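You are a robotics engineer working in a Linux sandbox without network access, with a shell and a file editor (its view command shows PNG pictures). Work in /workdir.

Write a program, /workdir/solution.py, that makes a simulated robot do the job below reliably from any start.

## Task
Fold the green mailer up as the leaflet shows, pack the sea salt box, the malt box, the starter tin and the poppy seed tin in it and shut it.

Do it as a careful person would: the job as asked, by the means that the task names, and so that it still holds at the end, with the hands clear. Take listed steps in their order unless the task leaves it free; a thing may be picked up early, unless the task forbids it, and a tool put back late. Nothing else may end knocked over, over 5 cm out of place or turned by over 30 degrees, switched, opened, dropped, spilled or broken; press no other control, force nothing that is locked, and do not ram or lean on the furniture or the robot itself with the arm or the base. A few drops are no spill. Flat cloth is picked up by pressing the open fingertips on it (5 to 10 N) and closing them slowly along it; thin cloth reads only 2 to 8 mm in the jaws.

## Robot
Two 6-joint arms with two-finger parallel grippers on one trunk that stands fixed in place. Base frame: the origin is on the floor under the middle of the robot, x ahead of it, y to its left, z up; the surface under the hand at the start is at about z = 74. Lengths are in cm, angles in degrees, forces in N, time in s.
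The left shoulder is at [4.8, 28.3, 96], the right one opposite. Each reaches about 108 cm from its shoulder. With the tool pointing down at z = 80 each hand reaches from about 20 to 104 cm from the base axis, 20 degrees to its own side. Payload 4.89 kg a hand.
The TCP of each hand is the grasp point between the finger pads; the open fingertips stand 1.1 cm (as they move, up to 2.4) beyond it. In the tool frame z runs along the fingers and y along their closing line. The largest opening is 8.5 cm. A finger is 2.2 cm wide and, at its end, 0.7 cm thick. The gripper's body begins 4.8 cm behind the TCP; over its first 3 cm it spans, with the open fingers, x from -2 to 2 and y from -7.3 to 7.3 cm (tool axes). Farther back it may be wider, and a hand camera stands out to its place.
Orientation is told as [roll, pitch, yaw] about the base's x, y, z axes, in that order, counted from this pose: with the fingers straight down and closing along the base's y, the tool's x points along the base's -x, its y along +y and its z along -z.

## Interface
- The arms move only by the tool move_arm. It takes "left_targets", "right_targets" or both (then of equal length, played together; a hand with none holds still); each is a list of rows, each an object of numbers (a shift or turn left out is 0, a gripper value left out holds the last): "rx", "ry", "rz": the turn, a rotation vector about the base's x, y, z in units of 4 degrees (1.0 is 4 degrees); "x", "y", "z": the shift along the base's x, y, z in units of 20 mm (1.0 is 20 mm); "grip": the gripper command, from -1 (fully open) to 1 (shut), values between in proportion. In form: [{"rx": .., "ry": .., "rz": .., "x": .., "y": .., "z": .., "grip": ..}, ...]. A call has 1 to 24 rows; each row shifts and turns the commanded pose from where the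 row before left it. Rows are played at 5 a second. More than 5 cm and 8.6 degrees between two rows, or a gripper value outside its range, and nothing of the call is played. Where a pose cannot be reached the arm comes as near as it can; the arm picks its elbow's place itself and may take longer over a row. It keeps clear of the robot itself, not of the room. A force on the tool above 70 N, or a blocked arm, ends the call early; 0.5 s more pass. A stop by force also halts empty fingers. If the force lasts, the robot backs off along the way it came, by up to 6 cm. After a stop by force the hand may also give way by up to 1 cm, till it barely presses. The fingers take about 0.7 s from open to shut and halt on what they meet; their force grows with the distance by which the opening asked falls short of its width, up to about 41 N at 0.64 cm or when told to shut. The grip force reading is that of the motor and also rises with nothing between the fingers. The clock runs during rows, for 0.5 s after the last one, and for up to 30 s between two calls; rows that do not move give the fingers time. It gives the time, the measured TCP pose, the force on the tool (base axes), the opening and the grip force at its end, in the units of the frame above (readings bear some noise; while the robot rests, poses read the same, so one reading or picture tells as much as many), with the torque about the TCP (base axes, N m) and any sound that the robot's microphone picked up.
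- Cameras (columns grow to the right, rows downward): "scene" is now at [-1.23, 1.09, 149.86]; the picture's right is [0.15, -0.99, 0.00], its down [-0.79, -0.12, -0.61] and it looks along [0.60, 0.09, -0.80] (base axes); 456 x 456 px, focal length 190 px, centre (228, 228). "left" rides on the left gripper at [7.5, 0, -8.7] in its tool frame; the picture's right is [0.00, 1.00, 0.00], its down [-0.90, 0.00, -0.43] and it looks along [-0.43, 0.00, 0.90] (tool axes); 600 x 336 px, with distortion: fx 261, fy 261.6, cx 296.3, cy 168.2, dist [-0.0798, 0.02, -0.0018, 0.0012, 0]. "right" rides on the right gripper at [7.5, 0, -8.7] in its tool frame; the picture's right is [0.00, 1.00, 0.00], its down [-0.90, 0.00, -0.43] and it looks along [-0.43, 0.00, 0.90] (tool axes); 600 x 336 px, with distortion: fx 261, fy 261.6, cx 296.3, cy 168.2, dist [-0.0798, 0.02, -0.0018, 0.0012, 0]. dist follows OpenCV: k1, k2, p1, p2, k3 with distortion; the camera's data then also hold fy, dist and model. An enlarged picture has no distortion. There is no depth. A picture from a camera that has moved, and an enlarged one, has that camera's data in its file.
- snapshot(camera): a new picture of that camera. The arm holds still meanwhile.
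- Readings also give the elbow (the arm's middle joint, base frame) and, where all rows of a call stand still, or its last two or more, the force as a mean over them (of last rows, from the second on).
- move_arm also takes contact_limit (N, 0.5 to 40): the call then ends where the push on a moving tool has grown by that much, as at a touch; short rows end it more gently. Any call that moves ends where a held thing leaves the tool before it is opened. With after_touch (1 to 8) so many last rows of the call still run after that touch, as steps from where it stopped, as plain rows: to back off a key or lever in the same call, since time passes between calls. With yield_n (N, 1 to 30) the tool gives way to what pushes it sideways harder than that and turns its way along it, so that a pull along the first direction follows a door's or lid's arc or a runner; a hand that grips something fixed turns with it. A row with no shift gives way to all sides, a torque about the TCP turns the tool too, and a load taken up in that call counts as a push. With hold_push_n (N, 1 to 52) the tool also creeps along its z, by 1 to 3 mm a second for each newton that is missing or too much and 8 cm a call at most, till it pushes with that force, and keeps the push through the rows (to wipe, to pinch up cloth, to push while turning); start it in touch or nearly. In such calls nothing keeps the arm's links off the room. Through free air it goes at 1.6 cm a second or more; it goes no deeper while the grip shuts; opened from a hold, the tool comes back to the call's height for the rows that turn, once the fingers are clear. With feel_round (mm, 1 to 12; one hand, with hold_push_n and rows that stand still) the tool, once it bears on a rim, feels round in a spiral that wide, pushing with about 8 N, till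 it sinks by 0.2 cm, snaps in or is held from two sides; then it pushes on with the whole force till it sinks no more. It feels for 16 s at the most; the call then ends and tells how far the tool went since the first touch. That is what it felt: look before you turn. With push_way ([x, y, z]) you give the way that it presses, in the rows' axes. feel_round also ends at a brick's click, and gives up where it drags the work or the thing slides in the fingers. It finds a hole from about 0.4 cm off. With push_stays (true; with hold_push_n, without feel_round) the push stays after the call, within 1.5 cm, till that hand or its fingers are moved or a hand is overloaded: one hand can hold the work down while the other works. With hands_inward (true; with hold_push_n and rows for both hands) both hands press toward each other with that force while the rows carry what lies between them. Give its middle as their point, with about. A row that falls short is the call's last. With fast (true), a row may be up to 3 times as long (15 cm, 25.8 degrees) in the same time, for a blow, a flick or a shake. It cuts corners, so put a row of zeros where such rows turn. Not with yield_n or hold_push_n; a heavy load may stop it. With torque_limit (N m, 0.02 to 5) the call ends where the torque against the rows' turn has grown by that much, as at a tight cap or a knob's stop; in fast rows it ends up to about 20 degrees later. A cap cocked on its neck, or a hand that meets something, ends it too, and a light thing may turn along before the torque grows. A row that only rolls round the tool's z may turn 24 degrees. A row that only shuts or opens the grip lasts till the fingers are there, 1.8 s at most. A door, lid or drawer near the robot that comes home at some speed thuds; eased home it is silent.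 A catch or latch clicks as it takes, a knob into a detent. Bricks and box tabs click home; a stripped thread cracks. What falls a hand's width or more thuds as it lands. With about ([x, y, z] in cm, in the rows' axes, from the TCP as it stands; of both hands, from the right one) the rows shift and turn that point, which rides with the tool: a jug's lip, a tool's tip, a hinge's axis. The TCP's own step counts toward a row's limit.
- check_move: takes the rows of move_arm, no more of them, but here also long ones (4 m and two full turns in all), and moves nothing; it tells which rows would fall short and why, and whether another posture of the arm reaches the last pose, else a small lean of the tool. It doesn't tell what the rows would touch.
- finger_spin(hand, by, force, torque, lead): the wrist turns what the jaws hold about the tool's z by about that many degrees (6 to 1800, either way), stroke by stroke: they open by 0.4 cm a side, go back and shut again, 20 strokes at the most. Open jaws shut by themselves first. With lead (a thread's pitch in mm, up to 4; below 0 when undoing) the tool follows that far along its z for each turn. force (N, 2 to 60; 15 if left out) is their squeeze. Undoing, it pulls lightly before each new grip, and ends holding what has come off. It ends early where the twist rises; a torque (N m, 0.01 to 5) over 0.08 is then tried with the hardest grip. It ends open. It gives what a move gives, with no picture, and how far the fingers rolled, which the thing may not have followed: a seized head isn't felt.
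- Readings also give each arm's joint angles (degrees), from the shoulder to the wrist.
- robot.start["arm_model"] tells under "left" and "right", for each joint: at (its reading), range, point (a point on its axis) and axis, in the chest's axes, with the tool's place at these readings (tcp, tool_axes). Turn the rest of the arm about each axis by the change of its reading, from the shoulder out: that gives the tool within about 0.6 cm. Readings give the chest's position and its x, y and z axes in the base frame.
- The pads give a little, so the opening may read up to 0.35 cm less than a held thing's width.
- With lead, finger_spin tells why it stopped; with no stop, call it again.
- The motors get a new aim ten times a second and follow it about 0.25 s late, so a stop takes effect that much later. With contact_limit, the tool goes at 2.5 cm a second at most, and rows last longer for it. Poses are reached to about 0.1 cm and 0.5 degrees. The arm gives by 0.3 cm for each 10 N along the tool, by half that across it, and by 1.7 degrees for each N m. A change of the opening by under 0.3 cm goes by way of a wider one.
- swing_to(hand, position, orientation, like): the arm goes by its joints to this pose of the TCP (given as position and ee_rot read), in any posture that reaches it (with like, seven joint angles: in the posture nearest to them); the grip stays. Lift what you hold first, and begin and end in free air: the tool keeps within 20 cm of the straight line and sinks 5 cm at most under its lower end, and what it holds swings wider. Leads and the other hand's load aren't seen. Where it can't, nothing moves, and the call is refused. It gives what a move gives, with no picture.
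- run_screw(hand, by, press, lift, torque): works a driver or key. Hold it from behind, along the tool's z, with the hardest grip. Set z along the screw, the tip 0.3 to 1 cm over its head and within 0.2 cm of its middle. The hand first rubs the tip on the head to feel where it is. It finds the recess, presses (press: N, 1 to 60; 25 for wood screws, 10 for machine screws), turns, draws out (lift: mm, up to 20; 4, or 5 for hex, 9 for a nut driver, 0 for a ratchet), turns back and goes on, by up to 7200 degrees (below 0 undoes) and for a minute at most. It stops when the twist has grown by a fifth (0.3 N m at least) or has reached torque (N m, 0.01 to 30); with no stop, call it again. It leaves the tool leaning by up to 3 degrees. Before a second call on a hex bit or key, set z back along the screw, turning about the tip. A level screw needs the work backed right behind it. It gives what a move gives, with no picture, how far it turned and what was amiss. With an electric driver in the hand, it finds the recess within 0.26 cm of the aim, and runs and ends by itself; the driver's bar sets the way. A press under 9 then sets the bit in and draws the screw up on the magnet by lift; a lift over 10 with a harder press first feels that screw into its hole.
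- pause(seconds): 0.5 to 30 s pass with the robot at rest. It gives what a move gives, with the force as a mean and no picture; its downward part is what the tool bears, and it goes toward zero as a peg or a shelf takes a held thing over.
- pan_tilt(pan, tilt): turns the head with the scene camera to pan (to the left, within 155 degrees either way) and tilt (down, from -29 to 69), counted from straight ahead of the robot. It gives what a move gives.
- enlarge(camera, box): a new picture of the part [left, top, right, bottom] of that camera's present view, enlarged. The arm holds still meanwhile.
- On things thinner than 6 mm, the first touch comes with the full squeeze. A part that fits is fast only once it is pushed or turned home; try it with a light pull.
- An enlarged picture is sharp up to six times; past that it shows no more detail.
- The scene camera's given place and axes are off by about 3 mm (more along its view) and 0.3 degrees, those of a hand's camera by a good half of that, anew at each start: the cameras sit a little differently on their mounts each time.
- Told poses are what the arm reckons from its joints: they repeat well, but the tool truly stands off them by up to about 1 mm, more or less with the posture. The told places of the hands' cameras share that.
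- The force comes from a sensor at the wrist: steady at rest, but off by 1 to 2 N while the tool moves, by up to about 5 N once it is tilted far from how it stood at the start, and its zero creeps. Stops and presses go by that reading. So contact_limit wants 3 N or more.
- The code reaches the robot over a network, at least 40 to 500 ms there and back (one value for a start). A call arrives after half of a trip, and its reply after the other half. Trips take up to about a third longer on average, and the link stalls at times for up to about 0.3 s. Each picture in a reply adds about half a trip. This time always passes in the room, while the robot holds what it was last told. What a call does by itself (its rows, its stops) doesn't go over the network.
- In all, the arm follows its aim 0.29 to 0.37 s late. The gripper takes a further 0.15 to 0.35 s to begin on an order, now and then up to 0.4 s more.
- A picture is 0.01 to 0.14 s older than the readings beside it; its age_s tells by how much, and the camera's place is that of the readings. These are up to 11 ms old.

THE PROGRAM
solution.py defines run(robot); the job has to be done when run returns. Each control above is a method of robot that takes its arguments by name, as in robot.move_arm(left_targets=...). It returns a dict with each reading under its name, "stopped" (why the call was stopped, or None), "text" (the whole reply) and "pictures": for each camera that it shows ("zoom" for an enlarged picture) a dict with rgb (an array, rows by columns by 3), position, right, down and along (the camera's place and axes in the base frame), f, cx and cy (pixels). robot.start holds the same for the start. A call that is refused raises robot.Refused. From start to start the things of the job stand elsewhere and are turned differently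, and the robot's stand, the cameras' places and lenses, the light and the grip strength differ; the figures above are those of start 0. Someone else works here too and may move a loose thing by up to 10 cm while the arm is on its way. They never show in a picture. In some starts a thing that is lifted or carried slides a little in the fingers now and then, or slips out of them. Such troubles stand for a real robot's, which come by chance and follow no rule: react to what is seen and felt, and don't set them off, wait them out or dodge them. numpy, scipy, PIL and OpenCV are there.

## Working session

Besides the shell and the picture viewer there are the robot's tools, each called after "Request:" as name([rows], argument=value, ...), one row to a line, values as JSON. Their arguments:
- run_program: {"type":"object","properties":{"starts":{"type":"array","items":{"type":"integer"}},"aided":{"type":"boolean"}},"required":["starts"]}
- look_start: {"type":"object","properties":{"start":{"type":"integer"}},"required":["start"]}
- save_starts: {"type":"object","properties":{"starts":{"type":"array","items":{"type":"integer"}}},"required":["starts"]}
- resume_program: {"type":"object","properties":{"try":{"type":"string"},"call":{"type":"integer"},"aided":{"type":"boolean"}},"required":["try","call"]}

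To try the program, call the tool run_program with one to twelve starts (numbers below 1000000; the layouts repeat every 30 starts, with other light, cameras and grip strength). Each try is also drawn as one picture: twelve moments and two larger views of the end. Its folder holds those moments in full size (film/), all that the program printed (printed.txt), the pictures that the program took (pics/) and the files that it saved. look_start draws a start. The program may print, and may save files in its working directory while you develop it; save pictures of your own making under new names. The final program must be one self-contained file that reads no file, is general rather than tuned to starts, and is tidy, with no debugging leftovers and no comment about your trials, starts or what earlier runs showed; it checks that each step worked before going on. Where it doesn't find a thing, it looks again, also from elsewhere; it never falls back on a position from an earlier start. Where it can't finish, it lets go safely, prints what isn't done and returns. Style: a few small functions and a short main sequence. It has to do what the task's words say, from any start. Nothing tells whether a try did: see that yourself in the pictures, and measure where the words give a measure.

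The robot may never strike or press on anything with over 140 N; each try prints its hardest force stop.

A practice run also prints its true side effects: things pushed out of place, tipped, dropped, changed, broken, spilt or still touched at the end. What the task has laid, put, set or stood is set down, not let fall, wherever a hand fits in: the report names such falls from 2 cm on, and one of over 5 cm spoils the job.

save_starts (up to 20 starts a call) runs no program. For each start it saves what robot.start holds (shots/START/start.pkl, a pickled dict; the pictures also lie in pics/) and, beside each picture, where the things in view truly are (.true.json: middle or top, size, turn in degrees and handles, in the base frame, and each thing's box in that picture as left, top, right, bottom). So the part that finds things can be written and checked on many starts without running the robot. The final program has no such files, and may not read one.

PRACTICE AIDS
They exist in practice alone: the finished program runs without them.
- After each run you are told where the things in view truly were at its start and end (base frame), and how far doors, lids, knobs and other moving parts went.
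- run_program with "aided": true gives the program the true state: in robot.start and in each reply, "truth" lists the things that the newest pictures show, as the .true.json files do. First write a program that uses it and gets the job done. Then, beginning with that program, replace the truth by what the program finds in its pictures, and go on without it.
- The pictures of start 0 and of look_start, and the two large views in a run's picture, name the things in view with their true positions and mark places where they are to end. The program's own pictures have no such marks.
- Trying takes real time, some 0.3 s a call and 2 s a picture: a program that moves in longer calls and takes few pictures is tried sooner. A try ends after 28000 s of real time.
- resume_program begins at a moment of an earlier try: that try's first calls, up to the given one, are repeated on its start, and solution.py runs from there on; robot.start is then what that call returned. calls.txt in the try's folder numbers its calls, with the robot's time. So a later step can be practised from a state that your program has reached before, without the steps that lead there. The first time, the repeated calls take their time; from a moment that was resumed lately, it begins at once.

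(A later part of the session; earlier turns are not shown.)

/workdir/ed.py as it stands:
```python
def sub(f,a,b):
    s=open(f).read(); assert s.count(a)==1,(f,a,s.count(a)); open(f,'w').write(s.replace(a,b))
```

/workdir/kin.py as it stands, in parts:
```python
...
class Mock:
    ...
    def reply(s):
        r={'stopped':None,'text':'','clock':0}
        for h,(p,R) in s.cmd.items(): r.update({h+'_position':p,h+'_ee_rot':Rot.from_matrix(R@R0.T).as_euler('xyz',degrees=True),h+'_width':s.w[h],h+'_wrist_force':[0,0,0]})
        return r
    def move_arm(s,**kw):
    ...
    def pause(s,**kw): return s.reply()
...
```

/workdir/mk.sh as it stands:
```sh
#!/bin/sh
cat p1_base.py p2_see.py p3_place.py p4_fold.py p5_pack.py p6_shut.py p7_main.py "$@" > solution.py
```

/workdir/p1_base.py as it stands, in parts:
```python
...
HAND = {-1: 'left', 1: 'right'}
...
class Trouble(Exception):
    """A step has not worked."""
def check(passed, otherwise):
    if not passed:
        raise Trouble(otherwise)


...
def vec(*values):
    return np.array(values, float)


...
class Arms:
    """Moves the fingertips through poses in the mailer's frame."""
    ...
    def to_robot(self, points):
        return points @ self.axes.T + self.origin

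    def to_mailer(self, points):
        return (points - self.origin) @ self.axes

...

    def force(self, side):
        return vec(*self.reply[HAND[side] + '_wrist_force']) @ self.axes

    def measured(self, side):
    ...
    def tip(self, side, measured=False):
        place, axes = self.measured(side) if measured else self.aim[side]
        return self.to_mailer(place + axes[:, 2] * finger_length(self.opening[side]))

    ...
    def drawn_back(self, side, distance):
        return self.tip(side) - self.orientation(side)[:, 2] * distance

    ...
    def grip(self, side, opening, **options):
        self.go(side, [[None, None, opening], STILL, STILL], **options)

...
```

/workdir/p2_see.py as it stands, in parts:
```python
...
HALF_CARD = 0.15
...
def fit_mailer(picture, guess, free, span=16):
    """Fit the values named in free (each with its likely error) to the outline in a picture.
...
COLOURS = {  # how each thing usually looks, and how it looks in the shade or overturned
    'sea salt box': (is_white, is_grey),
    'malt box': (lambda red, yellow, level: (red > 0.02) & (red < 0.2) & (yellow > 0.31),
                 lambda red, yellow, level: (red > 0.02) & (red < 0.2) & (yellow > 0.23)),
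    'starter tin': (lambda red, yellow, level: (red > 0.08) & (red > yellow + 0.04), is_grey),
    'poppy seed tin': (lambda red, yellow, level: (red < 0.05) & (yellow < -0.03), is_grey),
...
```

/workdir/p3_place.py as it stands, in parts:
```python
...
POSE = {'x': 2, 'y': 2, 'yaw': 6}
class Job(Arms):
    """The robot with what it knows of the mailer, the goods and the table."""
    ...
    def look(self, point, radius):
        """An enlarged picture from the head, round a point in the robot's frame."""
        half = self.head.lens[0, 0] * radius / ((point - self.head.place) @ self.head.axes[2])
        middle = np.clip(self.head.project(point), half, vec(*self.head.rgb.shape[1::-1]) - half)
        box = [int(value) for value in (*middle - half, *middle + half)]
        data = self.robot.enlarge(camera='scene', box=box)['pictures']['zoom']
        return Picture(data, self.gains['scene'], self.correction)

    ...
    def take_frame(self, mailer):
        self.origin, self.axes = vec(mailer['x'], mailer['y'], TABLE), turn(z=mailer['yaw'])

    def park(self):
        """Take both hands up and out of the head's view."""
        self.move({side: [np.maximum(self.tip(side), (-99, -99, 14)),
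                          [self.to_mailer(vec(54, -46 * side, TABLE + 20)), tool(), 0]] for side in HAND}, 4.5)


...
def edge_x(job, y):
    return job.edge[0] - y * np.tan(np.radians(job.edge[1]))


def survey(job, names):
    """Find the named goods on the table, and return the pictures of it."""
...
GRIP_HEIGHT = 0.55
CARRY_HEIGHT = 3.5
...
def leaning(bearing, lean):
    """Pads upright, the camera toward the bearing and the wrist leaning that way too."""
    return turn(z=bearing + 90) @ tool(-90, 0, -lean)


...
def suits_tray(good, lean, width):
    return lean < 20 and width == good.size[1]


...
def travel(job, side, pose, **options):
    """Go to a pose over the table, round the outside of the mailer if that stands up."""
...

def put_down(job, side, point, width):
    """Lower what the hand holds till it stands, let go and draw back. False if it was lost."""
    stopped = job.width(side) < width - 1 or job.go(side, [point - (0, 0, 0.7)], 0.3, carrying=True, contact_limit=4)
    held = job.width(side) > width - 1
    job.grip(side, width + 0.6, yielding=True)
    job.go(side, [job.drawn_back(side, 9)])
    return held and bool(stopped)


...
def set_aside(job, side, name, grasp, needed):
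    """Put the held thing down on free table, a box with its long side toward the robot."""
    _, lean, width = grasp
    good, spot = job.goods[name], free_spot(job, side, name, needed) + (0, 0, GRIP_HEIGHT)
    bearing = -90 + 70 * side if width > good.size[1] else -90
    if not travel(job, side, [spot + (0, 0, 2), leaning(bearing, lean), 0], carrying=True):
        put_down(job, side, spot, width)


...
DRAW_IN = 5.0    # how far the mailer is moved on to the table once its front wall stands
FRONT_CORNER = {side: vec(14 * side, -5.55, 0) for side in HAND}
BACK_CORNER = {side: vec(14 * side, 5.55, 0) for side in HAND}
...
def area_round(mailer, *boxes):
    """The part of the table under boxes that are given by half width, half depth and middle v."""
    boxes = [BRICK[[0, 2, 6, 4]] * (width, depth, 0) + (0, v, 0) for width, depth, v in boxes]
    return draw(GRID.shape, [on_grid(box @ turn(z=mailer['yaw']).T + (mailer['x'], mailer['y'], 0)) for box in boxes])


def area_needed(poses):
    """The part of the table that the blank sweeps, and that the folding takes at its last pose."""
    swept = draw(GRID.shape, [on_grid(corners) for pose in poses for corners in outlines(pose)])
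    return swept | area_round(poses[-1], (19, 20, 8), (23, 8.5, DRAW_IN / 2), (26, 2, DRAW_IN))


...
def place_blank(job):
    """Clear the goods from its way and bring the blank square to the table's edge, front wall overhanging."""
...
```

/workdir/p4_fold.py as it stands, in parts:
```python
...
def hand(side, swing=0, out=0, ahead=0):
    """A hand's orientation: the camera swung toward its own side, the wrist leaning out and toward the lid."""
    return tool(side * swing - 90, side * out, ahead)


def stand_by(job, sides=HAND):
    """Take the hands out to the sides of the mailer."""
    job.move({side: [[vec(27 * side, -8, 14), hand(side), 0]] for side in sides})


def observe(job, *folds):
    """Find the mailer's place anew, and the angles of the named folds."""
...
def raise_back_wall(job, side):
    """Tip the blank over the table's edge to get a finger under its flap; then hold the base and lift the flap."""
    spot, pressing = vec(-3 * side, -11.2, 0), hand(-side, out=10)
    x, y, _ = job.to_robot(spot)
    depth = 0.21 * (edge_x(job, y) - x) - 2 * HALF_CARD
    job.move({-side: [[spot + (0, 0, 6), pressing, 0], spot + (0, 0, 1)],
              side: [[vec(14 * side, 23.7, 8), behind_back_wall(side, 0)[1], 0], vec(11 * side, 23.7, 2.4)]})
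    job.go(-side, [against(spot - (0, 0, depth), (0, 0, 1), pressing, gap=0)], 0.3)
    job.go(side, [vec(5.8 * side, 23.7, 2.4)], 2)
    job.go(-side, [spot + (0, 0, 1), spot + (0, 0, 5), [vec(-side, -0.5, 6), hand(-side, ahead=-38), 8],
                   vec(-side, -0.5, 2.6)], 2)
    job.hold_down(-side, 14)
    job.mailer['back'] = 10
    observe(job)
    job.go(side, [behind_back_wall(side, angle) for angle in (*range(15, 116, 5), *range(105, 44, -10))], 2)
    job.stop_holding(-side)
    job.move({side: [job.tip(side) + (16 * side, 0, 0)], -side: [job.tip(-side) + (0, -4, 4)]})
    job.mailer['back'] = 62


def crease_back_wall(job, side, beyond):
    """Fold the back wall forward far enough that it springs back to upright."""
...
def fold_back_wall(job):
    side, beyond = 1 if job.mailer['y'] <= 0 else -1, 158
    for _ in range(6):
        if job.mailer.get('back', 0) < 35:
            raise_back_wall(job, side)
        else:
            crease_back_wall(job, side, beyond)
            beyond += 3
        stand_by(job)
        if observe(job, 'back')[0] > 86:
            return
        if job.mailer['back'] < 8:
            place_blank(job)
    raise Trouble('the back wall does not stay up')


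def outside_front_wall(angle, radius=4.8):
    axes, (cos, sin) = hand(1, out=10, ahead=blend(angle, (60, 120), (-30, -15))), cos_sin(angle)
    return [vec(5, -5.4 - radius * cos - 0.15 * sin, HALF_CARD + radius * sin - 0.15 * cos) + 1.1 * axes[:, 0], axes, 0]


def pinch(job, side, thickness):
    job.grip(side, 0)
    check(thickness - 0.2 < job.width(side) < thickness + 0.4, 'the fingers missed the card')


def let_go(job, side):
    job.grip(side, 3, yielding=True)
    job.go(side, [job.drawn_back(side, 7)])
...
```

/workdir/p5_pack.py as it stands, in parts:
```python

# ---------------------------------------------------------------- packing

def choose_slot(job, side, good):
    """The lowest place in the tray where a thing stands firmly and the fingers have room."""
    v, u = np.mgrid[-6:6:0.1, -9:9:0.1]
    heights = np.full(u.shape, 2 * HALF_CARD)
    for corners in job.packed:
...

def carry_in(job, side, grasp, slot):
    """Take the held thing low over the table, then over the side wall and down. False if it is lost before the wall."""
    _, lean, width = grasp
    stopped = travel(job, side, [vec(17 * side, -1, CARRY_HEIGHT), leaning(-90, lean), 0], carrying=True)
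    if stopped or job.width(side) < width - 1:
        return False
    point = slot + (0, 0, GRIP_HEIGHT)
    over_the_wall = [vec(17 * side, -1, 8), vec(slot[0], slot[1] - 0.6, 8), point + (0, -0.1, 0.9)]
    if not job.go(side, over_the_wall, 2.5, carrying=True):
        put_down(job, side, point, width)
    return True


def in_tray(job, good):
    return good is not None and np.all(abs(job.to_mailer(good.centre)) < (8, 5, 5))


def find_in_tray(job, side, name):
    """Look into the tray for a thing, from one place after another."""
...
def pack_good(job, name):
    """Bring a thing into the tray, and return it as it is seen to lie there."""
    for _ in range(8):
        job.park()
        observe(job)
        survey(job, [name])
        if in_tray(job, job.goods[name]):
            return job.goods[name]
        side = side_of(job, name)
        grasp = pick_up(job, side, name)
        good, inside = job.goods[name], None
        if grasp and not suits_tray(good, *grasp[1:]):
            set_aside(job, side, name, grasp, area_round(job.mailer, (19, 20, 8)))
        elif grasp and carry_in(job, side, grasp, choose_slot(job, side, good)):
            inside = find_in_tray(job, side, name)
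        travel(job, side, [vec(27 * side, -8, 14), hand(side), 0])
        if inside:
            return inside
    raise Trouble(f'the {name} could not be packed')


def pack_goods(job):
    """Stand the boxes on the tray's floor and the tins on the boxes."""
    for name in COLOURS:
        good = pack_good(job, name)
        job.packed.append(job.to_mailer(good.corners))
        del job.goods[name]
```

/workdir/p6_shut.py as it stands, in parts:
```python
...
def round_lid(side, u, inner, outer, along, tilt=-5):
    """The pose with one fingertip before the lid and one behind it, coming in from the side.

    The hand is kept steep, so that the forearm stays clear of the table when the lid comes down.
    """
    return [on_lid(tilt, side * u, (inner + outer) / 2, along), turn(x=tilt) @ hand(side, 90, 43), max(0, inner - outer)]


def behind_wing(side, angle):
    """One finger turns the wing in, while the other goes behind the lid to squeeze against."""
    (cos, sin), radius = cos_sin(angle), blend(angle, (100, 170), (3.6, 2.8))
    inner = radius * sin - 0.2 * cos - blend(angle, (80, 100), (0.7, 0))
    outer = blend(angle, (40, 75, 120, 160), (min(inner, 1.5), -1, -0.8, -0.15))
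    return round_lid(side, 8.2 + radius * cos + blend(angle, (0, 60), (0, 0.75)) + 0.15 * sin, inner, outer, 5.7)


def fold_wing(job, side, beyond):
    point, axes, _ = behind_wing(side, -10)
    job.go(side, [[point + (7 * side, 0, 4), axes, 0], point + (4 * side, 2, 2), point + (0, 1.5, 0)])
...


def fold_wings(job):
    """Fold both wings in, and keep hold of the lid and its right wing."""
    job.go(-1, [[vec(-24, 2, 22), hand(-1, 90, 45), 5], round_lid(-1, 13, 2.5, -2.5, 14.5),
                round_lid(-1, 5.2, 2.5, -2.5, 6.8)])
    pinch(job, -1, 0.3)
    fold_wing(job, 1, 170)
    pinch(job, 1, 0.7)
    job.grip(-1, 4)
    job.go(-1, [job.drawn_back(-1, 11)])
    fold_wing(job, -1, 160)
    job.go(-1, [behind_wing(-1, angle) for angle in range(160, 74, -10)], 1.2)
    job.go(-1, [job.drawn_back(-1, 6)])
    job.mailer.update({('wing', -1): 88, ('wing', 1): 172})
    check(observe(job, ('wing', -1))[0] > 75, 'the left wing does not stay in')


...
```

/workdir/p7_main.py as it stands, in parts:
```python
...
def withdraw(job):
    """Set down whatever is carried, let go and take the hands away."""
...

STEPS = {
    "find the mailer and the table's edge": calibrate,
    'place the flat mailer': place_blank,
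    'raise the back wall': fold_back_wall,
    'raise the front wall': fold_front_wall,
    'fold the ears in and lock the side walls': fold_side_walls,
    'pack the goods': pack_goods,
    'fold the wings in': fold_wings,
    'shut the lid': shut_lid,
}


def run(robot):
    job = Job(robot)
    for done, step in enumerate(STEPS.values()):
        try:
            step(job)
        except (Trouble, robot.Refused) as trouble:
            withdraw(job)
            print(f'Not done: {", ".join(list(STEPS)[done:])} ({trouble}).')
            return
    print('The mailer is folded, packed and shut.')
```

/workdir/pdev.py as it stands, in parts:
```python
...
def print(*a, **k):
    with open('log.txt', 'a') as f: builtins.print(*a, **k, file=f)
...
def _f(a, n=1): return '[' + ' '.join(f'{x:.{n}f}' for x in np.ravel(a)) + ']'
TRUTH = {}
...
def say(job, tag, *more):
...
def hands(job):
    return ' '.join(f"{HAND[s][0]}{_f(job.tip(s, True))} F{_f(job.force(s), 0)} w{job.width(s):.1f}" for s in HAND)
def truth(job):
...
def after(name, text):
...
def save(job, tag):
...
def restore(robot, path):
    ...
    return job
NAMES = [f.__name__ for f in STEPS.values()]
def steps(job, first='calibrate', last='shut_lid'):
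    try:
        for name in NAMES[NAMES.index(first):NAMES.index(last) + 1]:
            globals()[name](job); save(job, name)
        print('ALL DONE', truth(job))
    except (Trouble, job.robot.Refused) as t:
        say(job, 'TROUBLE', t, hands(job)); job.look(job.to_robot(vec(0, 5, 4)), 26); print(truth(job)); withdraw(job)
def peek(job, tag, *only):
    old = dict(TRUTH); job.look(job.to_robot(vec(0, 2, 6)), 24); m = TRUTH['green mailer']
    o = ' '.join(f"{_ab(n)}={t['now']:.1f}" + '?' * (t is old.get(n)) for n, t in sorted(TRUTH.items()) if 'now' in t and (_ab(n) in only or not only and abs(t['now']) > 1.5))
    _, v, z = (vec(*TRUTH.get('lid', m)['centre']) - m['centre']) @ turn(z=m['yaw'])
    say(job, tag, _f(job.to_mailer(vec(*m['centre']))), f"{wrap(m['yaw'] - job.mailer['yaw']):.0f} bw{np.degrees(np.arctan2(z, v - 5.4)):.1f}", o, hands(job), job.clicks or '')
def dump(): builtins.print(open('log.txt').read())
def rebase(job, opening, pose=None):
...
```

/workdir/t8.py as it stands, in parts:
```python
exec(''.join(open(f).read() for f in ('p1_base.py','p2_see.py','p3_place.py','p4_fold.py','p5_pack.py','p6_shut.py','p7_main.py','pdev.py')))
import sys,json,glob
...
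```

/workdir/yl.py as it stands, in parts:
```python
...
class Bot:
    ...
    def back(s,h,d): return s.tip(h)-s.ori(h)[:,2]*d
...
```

```bash
cd /workdir && cat > main.py <<'E'
def run(robot):
    job = restore(robot, '/workdir/runs/105_start452/job_pack_goods.pkl')
    rebase(job, (0, 0))
    job.mailer, _ = fit_mailer(job.look(job.to_robot(vec(0, 5, 4)), 26), job.mailer, POSE, span=12); job.take_frame(job.mailer)
    go = Arms.move
    def traced(*a, **k):
        r = go(*a, **k); say(job, 'mv', job.reply['clock'], hands(job), job.reply['left_gripper_force'], job.reply['right_gripper_force'], job.reply['right_width']); return r
    Arms.move = traced
    steps(job, 'fold_wings', 'shut_lid')
    dump()
E
./mk.sh pdev.py main.py
```

```text
(no output)
```

Request:
resume_program(try="102_start452", call=284, aided=true)

```text
start 452: the program ran to its end; ended at 648 s after 30 calls; force stops 0; side effects: none; picture: runs/109_start452/film.png
truly, at the start (base frame, cm): green mailer middle [72.8, 5.4, 74.1], turned -79.0 degrees; sea salt box middle [73.7, 37.6, 74.9], turned 98.0 degrees; green mailer inside top [73.2, 5.5, 74.3], turned -79.0 degrees; malt box middle [90.5, -14.4, 74.9], turned -1.0 degrees; starter tin middle [101.1, 27.1, 74.9], turned -136.0 degrees; poppy seed tin middle [94.5, -24.4, 74.9], turned 23.0 degrees; green mailer left front ear middle [62.4, 14.9, 74.1], turned to -0.0 degrees (shut 90.0, open 0.0); green mailer left inner wall middle [69.1, 24.2, 74.1], turned to 0.0 degrees (shut 90.0, open 0.0); green mailer left wall top middle [69.7, 20.9, 74.1], turned to 0.0 degrees (shut 90.0, open 0.0); green mailer left outer wall middle [70.4, 17.6, 74.1], turned to -0.0 degrees (shut 90.0, open 0.0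); green mailer front wall middle [64.6, 3.8, 74.1], turned to 0.0 degrees (shut 90.0, open 0.0); green mailer right front ear middle [66.9, -7.4, 74.1], turned to -0.0 degrees (shut 90.0, open 0.0); green mailer left back ear middle [78.7, 18.2, 74.1], turned to 0.0 degrees (shut 90.0, open 0.0); green mailer right inner wall middle [76.6, -13.3, 74.1], turned to 0.0 degrees (shut 90.0, open 0.0); green mailer right wall top middle [75.9, -10.1, 74.1], turned to 0.0 degrees (shut 90.0, open 0.0); green mailer right outer wall middle [75.3, -6.7, 74.1], turned to -0.0 degrees (shut 90.0, open 0.0)
truly, at the end (base frame, cm): green mailer middle [73.9, 0.6, 74.1], turned -96.0 degrees; sea salt box middle [74.4, 3.4, 75.2], turned 173.0 degrees; malt box middle [74.0, -2.2, 75.2], turned -5.0 degrees; starter tin middle [74.1, 4.2, 77.1], turned -139.0 degrees; poppy seed tin middle [73.7, -2.6, 77.1], turned 18.0 degrees; green mailer left wall top middle [74.8, 9.6, 80.3], turned to 80.7 degrees (shut 90.0, open 0.0); green mailer right wall top middle [72.9, -8.3, 80.3], turned to 80.9 degrees (shut 90.0, open 0.0); green mailer right front ear middle [69.5, -8.0, 77.3], turned to 89.7 degrees (shut 90.0, open 0.0); green mailer left outer wall middle [74.9, 9.9, 77.2], turned to 89.6 degrees (shut 90.0, open 0.0); green mailer right outer wall middle [72.9, -8.7, 77.2], turned to 89.6 degrees (shut 90.0, open 0.0); green mailer left inner wall middle [74.8, 9.2, 77.4], turned to 98.5 degrees (shut 90.0, open 0.0); green mailer left lid wing middle [74.8, 8.8, 77.8], turned to 89.0 degrees (shut 90.0, open 0.0); green mailer right inner wall middle [73.0, -8.0, 77.4], turned to 98.3 degrees (shut 90.0, open 0.0); green mailer right lid wing middle [73.1, -7.0,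 77.8], turned to 103.3 degrees (shut 90.0, open 0.0); green mailer lid middle [73.9, 0.6, 80.0], turned to 91.3 degrees (shut 90.0, open 0.0); green mailer front wall middle [68.1, 1.2, 77.1], turned to 82.8 degrees (shut 90.0, open 0.0)
truly, parts that move: green mailer left front ear turns from 90 (shut) to 0 (open) degrees: -0 at the start, -0 to 89.6 on the way, 89.6 at the end; green mailer left inner wall turns from 90 (shut) to 0 (open) degrees: 0 at the start, 0 to 98.6 on the way, 98.5 at the end; green mailer left wall top turns from 90 (shut) to 0 (open) degrees: 0 at the start, 0 to 80.7 on the way, 80.7 at the end; green mailer left outer wall turns from 90 (shut) to 0 (open) degrees: -0 at the start, -0 to 89.6 on the way, 89.6 at the end; green mailer front wall turns from 90 (shut) to 0 (open) degrees: 0 at the start, 0 to 89.1 on the way, 82.8 at the end; green mailer right front ear turns from 90 (shut) to 0 (open) degrees: -0 at the start, -0 to 89.7 on the way, 89.7 at the end; green mailer left back ear turns from 90 (shut) to 0 (open) degrees: 0 at the start, 0 to 0 on the way, 0 at the end; green mailer right inner wall turns from 90 (shut) to 0 (open) degrees: 0 at the start, 0 to 98.4 on the way, 98.3 at the end
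3 6.1 11.9] F[6 -1 -1] w0.7 36.9 36.7 0.65
587s #7 mv 586.9 l[-5.2 6.5 13.0] F[0 -2 2] w4.0 r[6.2 6.1 11.8] F[2 -1 -1] w0.7 0.1 34.2 0.65
589s #8 mv 588.6 l[-12.7 7.3 21.0] F[0 -2 1] w4.0 r[6.2 6.1 11.9] F[3 -0 -0] w0.7 0.1 34.0 0.65
591s #9 mv 591.0 l[-11.7 9.4 11.7] F[1 -2 2] w0.0 r[6.2 6.1 11.8] F[3 1 -2] w0.7 33.7 33.5 0.65
596s #10 mv 596.5 l[-6.3 6.0 11.9] F[-1 0 0] w1.1 r[6.3 6.2 11.8] F[5 -2 -2] w0.7 2.2 36.5 0.65
600s #11 mv 599.9 l[-9.8 5.6 12.0] F[1 -2 2] w3.8 r[6.2 6.2 11.8] F[3 0 -1] w0.7 0.0 33.8 0.65
601s #12 mv 601.2 l[-13.8 5.9 16.4] F[0 -2 2] w3.8 r[6.3 6.2 11.8] F[4 0 -2] w0.7 0.1 33.9 0.65
601s #13 observe [73.1 0.7 -90.7] e[0.1 0.1]0 LW=86/87
601s #13 SAVED fold_wings
605s #14 mv 605.0 l[-13.7 5.0 16.3] F[1 -2 2] w3.8 r[6.3 1.4 9.8] F[5 2 -0] w0.7 0.1 36.7 0.65
610s #15 mv 610.1 l[4.5 -3.6 16.7] F[1 -1 1] w0.0 r[6.3 1.4 9.8] F[5 3 -1] w0.7 33.2 33.5 0.65
614s #16 mv 613.8 l[4.5 -3.6 10.3] F[-1 -6 5] w0.0 r[6.3 1.6 9.6] F[6 8 -3] w0.7 34.1 34.1 0.65
616s #17 mv 615.8 l[4.5 -4.3 7.5] F[-0 -4 4] w0.0 r[6.3 0.8 8.5] F[7 8 -5] w0.7 32.5 34.1 0.65
620s #18 mv 619.5 l[-1.0 -1.2 10.9] F[0 -1 3] w0.0 r[6.2 0.7 8.5] F[5 3 -2] w0.7 33.7 33.2 0.65
621s #19 mv 621.4 l[-1.0 -1.2 10.9] F[1 -1 3] w0.0 r[6.2 0.7 8.3] F[6 2 -6] w1.6 33.8 0.8 1.6
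624s #20 mv 623.5 l[-1.0 -1.2 10.9] F[-0 -0 3] w0.0 r[12.3 -5.3 11.1] F[5 3 -5] w1.6 33.9 0.1 1.6
626s #21 mv 626.3 l[-1.0 -2.5 6.9] F[-0 -0 2] w0.0 r[12.3 -5.3 11.2] F[6 3 -5] w1.6 33.8 0.0 1.6
628s #22 mv 628.4 l[-1.0 -2.6 6.2] F[1 -0 4] w0.0 r[12.4 -5.3 11.2] F[6 3 -5] w1.6 34.0 0.0 1.6
631s #23 mv 631.4 l[-1.1 -2.6 11.1] F[1 -1 1] w0.0 r[12.4 -5.2 11.1] F[6 2 -5] w1.6 34.2 0.0 1.6
636s #24 mv 636.4 l[-27.0 -8.0 14.0] F[1 -0 0] w0.0 r[27.0 -8.0 14.0] F[1 -0 0] w0.0 33.7 33.7 0.0
636s #25 observe [73.9 0.5 -96.7] e[0.1 -0.0]-1
641s #26 mv 640.9 l[-26.1 -11.6 14.0] F[0 -0 -1] w0.0 r[22.0 -1.0 5.0] F[4 1 -2] w8.5 34.2 0.0 8.51
642s #27 mv 642.2 l[-26.1 -11.6 14.0] F[-0 0 -1] w0.0 r[22.0 -1.0 5.0] F[4 1 -1] w8.5 33.7 0.1 8.51
644s #29 mv 644.1 l[-26.0 -11.6 14.0] F[1 -0 -0] w0.0 r[24.0 -1.0 12.0] F[4 0 -2] w8.5 33.7 0.0 8.51
644s #29 lid_gap -0.40 err [0.11 -0.01] -0.7 | BW=91 FW=83 LFE=90 LIW=98 LLW=89 LOW=90 LWT=81 LID=91 RFE=90 RIW=98 RLW=103 ROW=90 RWT=81 TF=88
648s #30 mv 647.9 l[-26.9 -8.0 14.0] F[0 0 0] w0.0 r[27.0 -8.0 14.0] F[1 0 -0] w0.0 33.6 34.2 0.0
648s #30 SAVED shut_lid
ALL DONE err [0.11 -0.01] -0.7 | BW=91 FW=83 LFE=90 LIW=98 LLW=89 LOW=90 LWT=81 LID=91 RFE=90 RIW=98 RLW=103 ROW=90 RWT=81 TF=88
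```

```bash
cd /workdir; cat > main.py <<'E'
def run(robot):
    def show(tag, r): builtins.print(tag, r['clock'], r['right_width'], r['right_gripper_force'], r['right_wrist_force'], r['stopped'])
    show('start', robot.start)
    show('pause', robot.pause(seconds=3))
    show('shut', robot.move_arm(right_targets=[{'grip': 1}, {}, {}]))
    show('pause', robot.pause(seconds=1))
    show('open', robot.move_arm(right_targets=[{'grip': 1 - 1.2 / 4.25}, {}, {}]))
    show('shut', robot.move_arm(right_targets=[{'grip': 1}, {}, {}]))
    show('pause', robot.pause(seconds=3))
E
./mk.sh pdev.py main.py
```

```text
(no output)
```

Request:
resume_program(try="102_start452", call=289)

```text
start 452: the program ran to its end; ended at 604 s after 6 calls; force stops 0; side effects: kit box lid is still touched; kit box right dust is still touched; kit box left dust is still touched; picture: runs/110_start452/film.png
truly, at the start (base frame, cm): green mailer middle [72.8, 5.4, 74.1], turned -79.0 degrees; sea salt box middle [73.7, 37.6, 74.9], turned 98.0 degrees; green mailer inside top [73.2, 5.5, 74.3], turned -79.0 degrees; malt box middle [90.5, -14.4, 74.9], turned -1.0 degrees; starter tin middle [101.1, 27.1, 74.9], turned -136.0 degrees; poppy seed tin middle [94.5, -24.4, 74.9], turned 23.0 degrees; green mailer left front ear middle [62.4, 14.9, 74.1], turned to -0.0 degrees (shut 90.0, open 0.0); green mailer left inner wall middle [69.1, 24.2, 74.1], turned to 0.0 degrees (shut 90.0, open 0.0); green mailer left wall top middle [69.7, 20.9, 74.1], turned to 0.0 degrees (shut 90.0, open 0.0); green mailer left outer wall middle [70.4, 17.6, 74.1], turned to -0.0 degrees (shut 90.0, open 0.0); green mailer front wall middle [64.6, 3.8, 74.1], turned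 to 0.0 degrees (shut 90.0, open 0.0); green mailer right front ear middle [66.9, -7.4, 74.1], turned to -0.0 degrees (shut 90.0, open 0.0); green mailer left back ear middle [78.7, 18.2, 74.1], turned to 0.0 degrees (shut 90.0, open 0.0); green mailer right inner wall middle [76.6, -13.3, 74.1], turned to 0.0 degrees (shut 90.0, open 0.0); green mailer right wall top middle [75.9, -10.1, 74.1], turned to 0.0 degrees (shut 90.0, open 0.0); green mailer right outer wall middle [75.3, -6.7, 74.1], turned to -0.0 degrees (shut 90.0, open 0.0)
truly, at the end (base frame, cm): green mailer middle [72.8, 0.6, 74.2], turned -90.0 degrees; sea salt box middle [73.3, 3.4, 75.3], turned -180.0 degrees; green mailer inside top [73.2, 0.6, 74.3], turned -90.0 degrees; malt box middle [73.4, -2.2, 75.3], turned 0.0 degrees; starter tin middle [73.0, 4.1, 77.2], turned -132.0 degrees; poppy seed tin middle [73.2, -2.7, 77.2], turned 24.0 degrees; green mailer right lid wing middle [78.5, -5.4, 85.5], turned to 172.0 degrees (shut 90.0, open 0.0); green mailer left lid wing middle [78.7, 11.0, 85.5], turned to 1.4 degrees (shut 90.0, open 0.0); green mailer lid middle [78.8, 0.6, 85.5], turned to -4.2 degrees (shut 90.0, open 0.0); green mailer tuck flap middle [79.4, 0.6, 93.4], turned to 1.0 degrees (shut 90.0, open 0.0); green mailer right wall top middle [72.9, -8.5, 80.3], turned to 80.8 degrees (shut 90.0, open 0.0); green mailer left wall top middle [72.8, 9.6, 80.3], turned to 80.6 degrees (shut 90.0, open 0.0); green mailer right inner wall middle [72.9, -8.1, 77.4], turned to 98.4 degrees (shut 90.0, open 0.0); green mailer right outer wall middle [72.9, -8.8, 77.2], turned to 89.6 degrees (shut 90.0, open 0.0); green mailer left inner wall middle [72.8, 9.2, 77.4], turned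 to 98.6 degrees (shut 90.0, open 0.0); green mailer back wall middle [78.3, 0.6, 77.2], turned to 89.2 degrees (shut 90.0, open 0.0)
truly, parts that move: green mailer left front ear turns from 90 (shut) to 0 (open) degrees: -0 at the start, -0 to -0 on the way, -0 at the end; green mailer left inner wall turns from 90 (shut) to 0 (open) degrees: 0 at the start, 0 to 98.6 on the way, 98.6 at the end; green mailer left wall top turns from 90 (shut) to 0 (open) degrees: 0 at the start, 0 to 80.6 on the way, 80.6 at the end; green mailer left outer wall turns from 90 (shut) to 0 (open) degrees: -0 at the start, -0 to 89.6 on the way, 89.6 at the end; green mailer front wall turns from 90 (shut) to 0 (open) degrees: 0 at the start, 0 to 0 on the way, 0 at the end; green mailer right front ear turns from 90 (shut) to 0 (open) degrees: -0 at the start, -0 to -0 on the way, -0 at the end; green mailer left back ear turns from 90 (shut) to 0 (open) degrees: 0 at the start, 0 to 0 on the way, 0 at the end; green mailer right inner wall turns from 90 (shut) to 0 (open) degrees: 0 at the start, 0 to 98.4 on the way, 98.4 at the end
start 588.9 0.61 7.6 [-0.3, -7.6, -0.8] None
pause 592.6 0.61 7.8 [-0.6, -7.6, -0.7] None
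shut 594.1 0.61 8.0 [0.0, -7.8, -0.8] None
pause 595.9 0.61 7.6 [0.0, -7.9, -0.9] None
open 597.9 1.25 0.3 [-1.3, -2.8, -0.3] None
shut 599.8 0.65 40.5 [1.0, -2.5, -0.8] None
pause 603.5 0.65 40.8 [0.6, -2.6, -1.1] None
```

```bash
cd /workdir; grep -n "#1[5-9][0-9]\|TROUBLE" runs/092_start162/log.txt | cut -c1-170 | head -20; sed -n 150,185p runs/092_start162/calls.txt | tr '\n' ';'; cat ed.py
```

```text
16:272s #154 observe [76.5 -4.5 -88.5] e[0.1 -0.1]-0 front=89/90
17:272s #155 observe [76.6 -4.5 -88.5] e[0.1 -0.0]1
18:272s #155 SAVED fold_front_wall
19:284s #160 observe [76.6 -4.6 -88.7] e[0.2 -0.0]0 back=80/80 LBE=100/83
20:296s #165 observe [76.6 -4.5 -88.7] e[0.1 0.1]0 back=81/81 LFE=80/87
21:310s #172 observe [76.6 -4.5 -88.8] e[0.1 -0.0]0
22:310s #172 SAVED hand-1
23:324s #177 observe [76.7 -4.4 -88.7] e[0.0 -0.0]0 back=79/79 RBE=81/82
24:335s #182 observe [76.7 -4.4 -88.7] e[0.0 0.1]0 back=82/81 RFE=104/87
25:335s #183 observe [76.7 -4.4 -88.8] e[0.0 0.1]0 back=82/81
26:356s #191 observe [76.8 -4.4 -88.9] e[0.1 0.1]0 back=87/86 RO=1/1
27:356s #191 TROUBLE the right wall did not come up l[-4.8 -5.6 3.9] F[-0 1 3] w0.3 r[9.1 -0.1 11.4] F[1 -1 1] w0.0
150 266.1 s move_arm;151 267.3 s move_arm;152 269.9 s move_arm;153 271.8 s move_arm;154 271.9 s enlarge;155 272.4 s enlarge;156 275.3 s move_arm;157 280.6 s move_arm;158 283.0 s move_arm;159 284.4 s move_arm;160 284.6 s enlarge;161 287.1 s move_arm;162 291.9 s move_arm;163 294.4 s move_arm;164 295.8 s move_arm;165 296.0 s enlarge;166 300.9 s move_arm;167 303.1 s move_arm;168 304.5 s move_arm;169 306.9 s move_arm;170 308.1 s move_arm;171 310.0 s move_arm;172 310.2 s enlarge;173 314.4 s move_arm;174 319.9 s move_arm;175 322.3 s move_arm;176 323.9 s move_arm;177 324.0 s enlarge;178 326.6 s move_arm;179 331.2 s move_arm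;180 333.6 s move_arm;181 335.0 s move_arm;182 335.2 s enlarge;183 335.7 s enlarge;184 339.5 s move_arm;185 342.6 s move_arm;def sub(f,a,b):
    s=open(f).read(); assert s.count(a)==1,(f,a,s.count(a)); open(f,'w').write(s.replace(a,b))
```

```bash
cd /workdir && mkdir -p v102 && cp p[1-7]_*.py v102/ && python - <<'E'
from ed import sub
# weak pinch
sub('p1_base.py', """    def force(self, side):
        return vec(*self.reply[HAND[side] + '_wrist_force']) @ self.axes
""", """    def squeeze(self, side):
        return self.reply[HAND[side] + '_gripper_force']
""")
sub('pdev.py', "F{_f(job.force(s), 0)} w{job.width(s):.1f}", "F{_f(vec(*job.reply[HAND[s] + '_wrist_force']) @ job.axes, 0)} w{job.width(s):.1f}")
sub('p4_fold.py', """def pinch(job, side, thickness):
    job.grip(side, 0)
    check(""", """def pinch(job, side, thickness):
    \"\"\"Shut the jaws on the card, and once more if their hold is weak.\"\"\"
    job.grip(side, 0)
    if job.squeeze(side) < 13:
        job.grip(side, thickness + 0.5)
        job.grip(side, 0)
    check(""")

# carrying in
sub('p5_pack.py', '''def carry_in(job, side, grasp, slot):
    """Take the held thing low over the table, then over the side wall and down. False if it is lost before the wall."""
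    _, lean, width = grasp
    stopped = travel(job, side, [vec(17 * side, -1, CARRY_HEIGHT), leaning(-90, lean), 0], carrying=True)
    if stopped or job.width(side) < width - 1:
        return False
    point = slot + (0, 0, GRIP_HEIGHT)
    over_the_wall = [vec(17 * side, -1, 8), vec(slot[0], slot[1] - 0.6, 8), point + (0, -0.1, 0.9)]
    if not job.go(side, over_the_wall, 2.5, carrying=True):
        put_down(job, side, point, width)
    return True
''', '''def carry_in(job, side, name, grasp):
    """Take the held thing low over the table, then over the side wall and down. Tell whether it may be in the tray."""
    _, lean, width = grasp
    travel(job, side, [vec(23 * side, -1, CARRY_HEIGHT), leaning(-90, lean), 0], carrying=True)
    if not holds(job, side, width):
        return False
    observe(job)
    point = choose_slot(job, side, job.goods[name]) + (0, 0, GRIP_HEIGHT)
    beside, above = vec(17 * side, -1, OVER_WALL), vec(point[0], point[1] - 0.7, OVER_WALL)
    job.go(side, [[beside, leaning(-90, lean)], above], 2.5, carrying=True)
    if holds(job, side, width):
        job.go(side, [point + (0, -0.1, 1.2)], 0.5, carrying=True, contact_limit=8)
    if holds(job, side, width) and job.tip(side)[2] > point[2] + 2.5:
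        job.go(side, [above, beside], 2.5, carrying=True)
        set_aside(job, side, name, grasp, area_round(job.mailer, FOLDED))
        return False
    put_down(job, side, point, width)
    return True
''')
sub('p5_pack.py', '''# ---------------------------------------------------------------- packing

''', '''# ---------------------------------------------------------------- packing

OVER_WALL = 10.5   # high enough for a thing that has slid in the fingers


''')
sub('p5_pack.py', '''    for _ in range(8):
        job.park()
        observe(job)
        survey(job, [name])
''', '''    inside = None
    for _ in range(8):
        job.park()
        observe(job)
        if in_tray(job, inside):
            return inside
        survey(job, [name])
''')
sub('p5_pack.py', '''        good, inside = job.goods[name], None
        if grasp and not suits_tray(good, *grasp[1:]):
            set_aside(job, side, name, grasp, area_round(job.mailer, (19, 20, 8)))
        elif grasp and carry_in(job, side, grasp, choose_slot(job, side, good)):
            inside = find_in_tray(job, side, name)
        travel(job, side, [vec(27 * side, -8, 14), hand(side), 0])
        if inside:
            return inside
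''', '''        inside = None
        if grasp and not suits_tray(job.goods[name], *grasp[1:]):
            set_aside(job, side, name, grasp, area_round(job.mailer, FOLDED))
        elif grasp and carry_in(job, side, name, grasp):
            inside = find_in_tray(job, side, name)
        travel(job, side, [vec(27 * side, -8, 14), hand(side), 0])
''')
sub('p5_pack.py', '''    for name in COLOURS:
        good = pack_good(job, name)
''', '''    for name in list(COLOURS)[len(job.packed):]:
        good = pack_good(job, name)
''')
sub('p3_place.py', '''def put_down(job, side, point, width):
    """Lower what the hand holds till it stands, let go and draw back. False if it was lost."""
    stopped = job.width(side) < width - 1 or job.go(side, [point - (0, 0, 0.7)], 0.3, carrying=True, contact_limit=4)
    held = job.width(side) > width - 1
    job.grip(side, width + 0.6, yielding=True)
    job.go(side, [job.drawn_back(side, 9)])
    return held and bool(stopped)
''', '''def holds(job, side, width):
    return job.width(side) > width - 1


def put_down(job, side, point, width):
    """Lower what the hand still holds till it stands, let go and draw back."""
    if holds(job, side, width):
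        job.go(side, [point - (0, 0, 0.7)], 0.3, carrying=True, contact_limit=4)
        job.grip(side, width + 0.6, yielding=True)
        job.go(side, [job.drawn_back(side, 9)])
''')
sub('p3_place.py', '''    if not travel(job, side, [spot + (0, 0, 2), leaning(bearing, lean), 0], carrying=True):
        put_down(job, side, spot, width)
''', '''    travel(job, side, [spot + (0, 0, 2.5), leaning(bearing, lean), 0], carrying=True)
    put_down(job, side, job.tip(side) * (1, 1, 0) + (0, 0, GRIP_HEIGHT), width)
''')
sub('p3_place.py', "(19, 20, 8), (23, 8.5,", "FOLDED, (23, 8.5,")
sub('p3_place.py', "FRONT_CORNER = {", "FOLDED = 19, 20, 8   # the room that the folded mailer and the hands take: half width, half depth and middle v\nFRONT_CORNER = {")
E
grep -n "force(" p[1-7]*.py; sed -n '/^def travel/,/^def pick_up/p' p3_place.py
```

```text
def travel(job, side, pose, **options):
    """Go to a pose over the table, round the outside of the mailer if that stands up."""
    start, end = job.tip(side), pose[0]
    ways = []
    if np.linalg.norm((end - start)[:2]) > 6 or np.linalg.norm(turn_between(job.orientation(side), pose[1])) > 45:
        height = max(end[2], min(start[2], 9), CARRY_HEIGHT)
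        first, last = vec(*start[:2], max(start[2], height)), vec(*end[:2], height)
        out, back = (vec(side * max(side * u, 25 if job.mailer.get('back') else 0), v, z) for u, v, z in (first, last))
        lean = np.degrees(np.arccos(-max(job.orientation(side)[2, 2], pose[1][2, 2], -0.99)))
        ways = [first, out, [None, leaning(-90, lean)], back, [None, *pose[1:]], last]
    return job.go(side, ways + [pose], **options)


def pick_up(job, side, name):
```

```bash
cd /workdir && python - <<'E'
from ed import sub
sub('p5_pack.py', "[point + (0, -0.1, 1.2)], 0.5,", "[point + (0, -0.1, 1.2)], 0.4,")
sub('p6_shut.py', '''    job.go(-1, [[vec(-24, 2, 22), hand(-1, 90, 45), 5], round_lid(-1, 13, 2.5, -2.5, 14.5),
                round_lid(-1, 5.2, 2.5, -2.5, 6.8)])
    pinch(job, -1, 0.3)
    fold_wing(job, 1, 170)
    pinch(job, 1, 0.7)
    job.grip(-1, 4)
    job.go(-1, [job.drawn_back(-1, 11)])
    fold_wing(job, -1, 160)
    job.go(-1, [behind_wing(-1, angle) for angle in range(160, 74, -10)], 1.2)
    job.go(-1, [job.drawn_back(-1, 6)])
    job.mailer.update({('wing', -1): 88, ('wing', 1): 172})
    check(observe(job, ('wing', -1))[0] > 75, 'the left wing does not stay in')
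''', '''    stand_by(job)
    needs_holding = observe(job, ('wing', -1), ('wing', 1))[1] < 60
    if needs_holding:
        job.go(-1, [[vec(-24, 2, 22), hand(-1, 90, 45), 5], round_lid(-1, 13, 2.5, -2.5, 14.5),
                    round_lid(-1, 5.2, 2.5, -2.5, 6.8)])
        pinch(job, -1, 0.3)
    fold_wing(job, 1, 170)
    pinch(job, 1, 0.7)
    if needs_holding:
        job.grip(-1, 4)
        job.go(-1, [job.drawn_back(-1, 11)])
    fold_wing(job, -1, 160)
    job.go(-1, [behind_wing(-1, angle) for angle in range(160, 74, -10)], 1.2)
    job.go(-1, [job.drawn_back(-1, 6)])
    job.mailer.update({('wing', -1): 88, ('wing', 1): 172})
    check(observe(job, ('wing', -1))[0] > 75, 'the left wing does not stay in')
    check(np.linalg.norm(job.tip(1) - behind_wing(1, 170)[0]) < 1.5, 'the lid has slid in the jaws')
''')
sub('p7_main.py', '''STEPS = {
    "find the mailer and the table's edge": calibrate,
    'place the flat mailer': place_blank,
    'raise the back wall': fold_back_wall,
    'raise the front wall': fold_front_wall,
    'fold the ears in and lock the side walls': fold_side_walls,
    'pack the goods': pack_goods,
    'fold the wings in': fold_wings,
    'shut the lid': shut_lid,
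}


def run(robot):
    job = Job(robot)
    for done, step in enumerate(STEPS.values()):
        try:
            step(job)
        except (Trouble, robot.Refused) as trouble:
            withdraw(job)
            print(f'Not done: {", ".join(list(STEPS)[done:])} ({trouble}).')
            return
''', '''def attempt(job, step, times):
    """Do a step, and after trouble clear the hands and begin it anew. Returns the trouble that remains."""
    for _ in range(times):
        try:
            return step(job)
        except (Trouble, job.robot.Refused) as trouble:
            remaining = trouble
            withdraw(job)
    return remaining


STEPS = {
    "find the mailer and the table's edge": (calibrate, 2),
    'place the flat mailer': (place_blank, 3),
    'raise the back wall': (fold_back_wall, 3),
    'raise the front wall': (fold_front_wall, 1),
    'fold the ears in and lock the side walls': (fold_side_walls, 1),
    'pack the goods': (pack_goods, 3),
    'fold the wings in': (fold_wings, 3),
    'shut the lid': (shut_lid, 1),
}


def run(robot):
    job = Job(robot)
    for done, (step, times) in enumerate(STEPS.values()):
        trouble = attempt(job, step, times)
        if trouble:
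            print(f'Not done: {", ".join(list(STEPS)[done:])} ({trouble}).')
            return
''')
E
grep -n "return " p3_place.py p4_fold.py p5_pack.py p6_shut.py | grep -n "take_frame\|stand_by"
```

```text
41:p3_place.py:461:                return job.take_frame(job.mailer)
69:p6_shut.py:101:            return stand_by(job)
```

```bash
cd /workdir && python - <<'E'
from ed import sub
sub('p6_shut.py', '''    stand_by(job)
    needs_holding = observe(job, ('wing', -1), ('wing', 1))[1] < 60
''', '''    job.park()
    observe(job)
    needs_holding = ('wing', 1) not in job.mailer
''')
sub('p4_fold.py', '''    for _ in range(6):
        if job.mailer.get('back', 0) < 35:
            raise_back_wall(job, side)
        else:
            crease_back_wall(job, side, beyond)
            beyond += 3
        stand_by(job)
        if observe(job, 'back')[0] > 86:
            return
        if job.mailer['back'] < 8:
            place_blank(job)
''', '''    for _ in range(7):
        if 'back' in job.mailer:
            stand_by(job)
            if observe(job, 'back')[0] > 86:
                return
            if job.mailer['back'] < 8:
                place_blank(job)
        if job.mailer.get('back', 0) < 35:
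            raise_back_wall(job, side)
        else:
            crease_back_wall(job, side, beyond)
            beyond += 3
''')
sub('p4_fold.py', """    job.mailer['back'] = 10
    observe(job)
""", """    observe(job)
""")
sub('p4_fold.py', """    depth = 0.21 * (edge_x(job, y) - x) - 2 * HALF_CARD
""", """    depth = 0.21 * (edge_x(job, y) - x) - 2 * HALF_CARD
    job.mailer['back'] = 10
""")
sub('pdev.py', "NAMES = [f.__name__ for f in STEPS.values()]", "NAMES = [f.__name__ for f, _ in STEPS.values()]\nTIMES = {f.__name__: n for f, n in STEPS.values()}")
sub('pdev.py', '''    try:
        for name in NAMES[NAMES.index(first):NAMES.index(last) + 1]:
            globals()[name](job); save(job, name)
        print('ALL DONE', truth(job))
    except (Trouble, job.robot.Refused) as t:
        say(job, 'TROUBLE', t, hands(job)); job.look(job.to_robot(vec(0, 5, 4)), 26); print(truth(job)); withdraw(job)
''', '''    for name in NAMES[NAMES.index(first):NAMES.index(last) + 1]:
        def step(job):
            try: globals()[name](job)
            except (Trouble, job.robot.Refused) as t:
                say(job, 'TROUBLE', name, t, hands(job)); job.look(job.to_robot(vec(0, 5, 4)), 26); print(truth(job)); raise
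        if attempt(job, step, TIMES[name]): return
        save(job, name)
    inside = [n[:4] + _f(job.to_mailer(vec(*TRUTH[n]['centre']))) for n in COLOURS if n in TRUTH]
    print('ALL DONE', truth(job), *inside)
''')
open('pdev.py','a').write('''after('pinch', lambda j, r, s, t: f"w{j.width(s):.2f} g{j.squeeze(s):.0f}")
''')
E
cat > main.py <<'E'
def run(robot):
    # left wing is made to fail once, so that the step is begun anew
    job = restore(robot, '/workdir/runs/105_start452/job_pack_goods.pkl')
    rebase(job, (0, 0))
    global fold_wing
    real, count = fold_wing, [0]
    def spoilt(job, side, beyond):
        if side < 0 and not count[0]:
            count[0] = 1; real(job, side, 60); job.go(-1, [job.drawn_back(-1, 8)]); job.mailer['wing', 1] = 172; observe(job, ('wing', -1)); raise Trouble('forced')
        real(job, side, beyond)
    fold_wing = spoilt
    steps(job, 'fold_wings', 'shut_lid')
    dump()
E
./mk.sh pdev.py main.py
```

```text
(no output)
```

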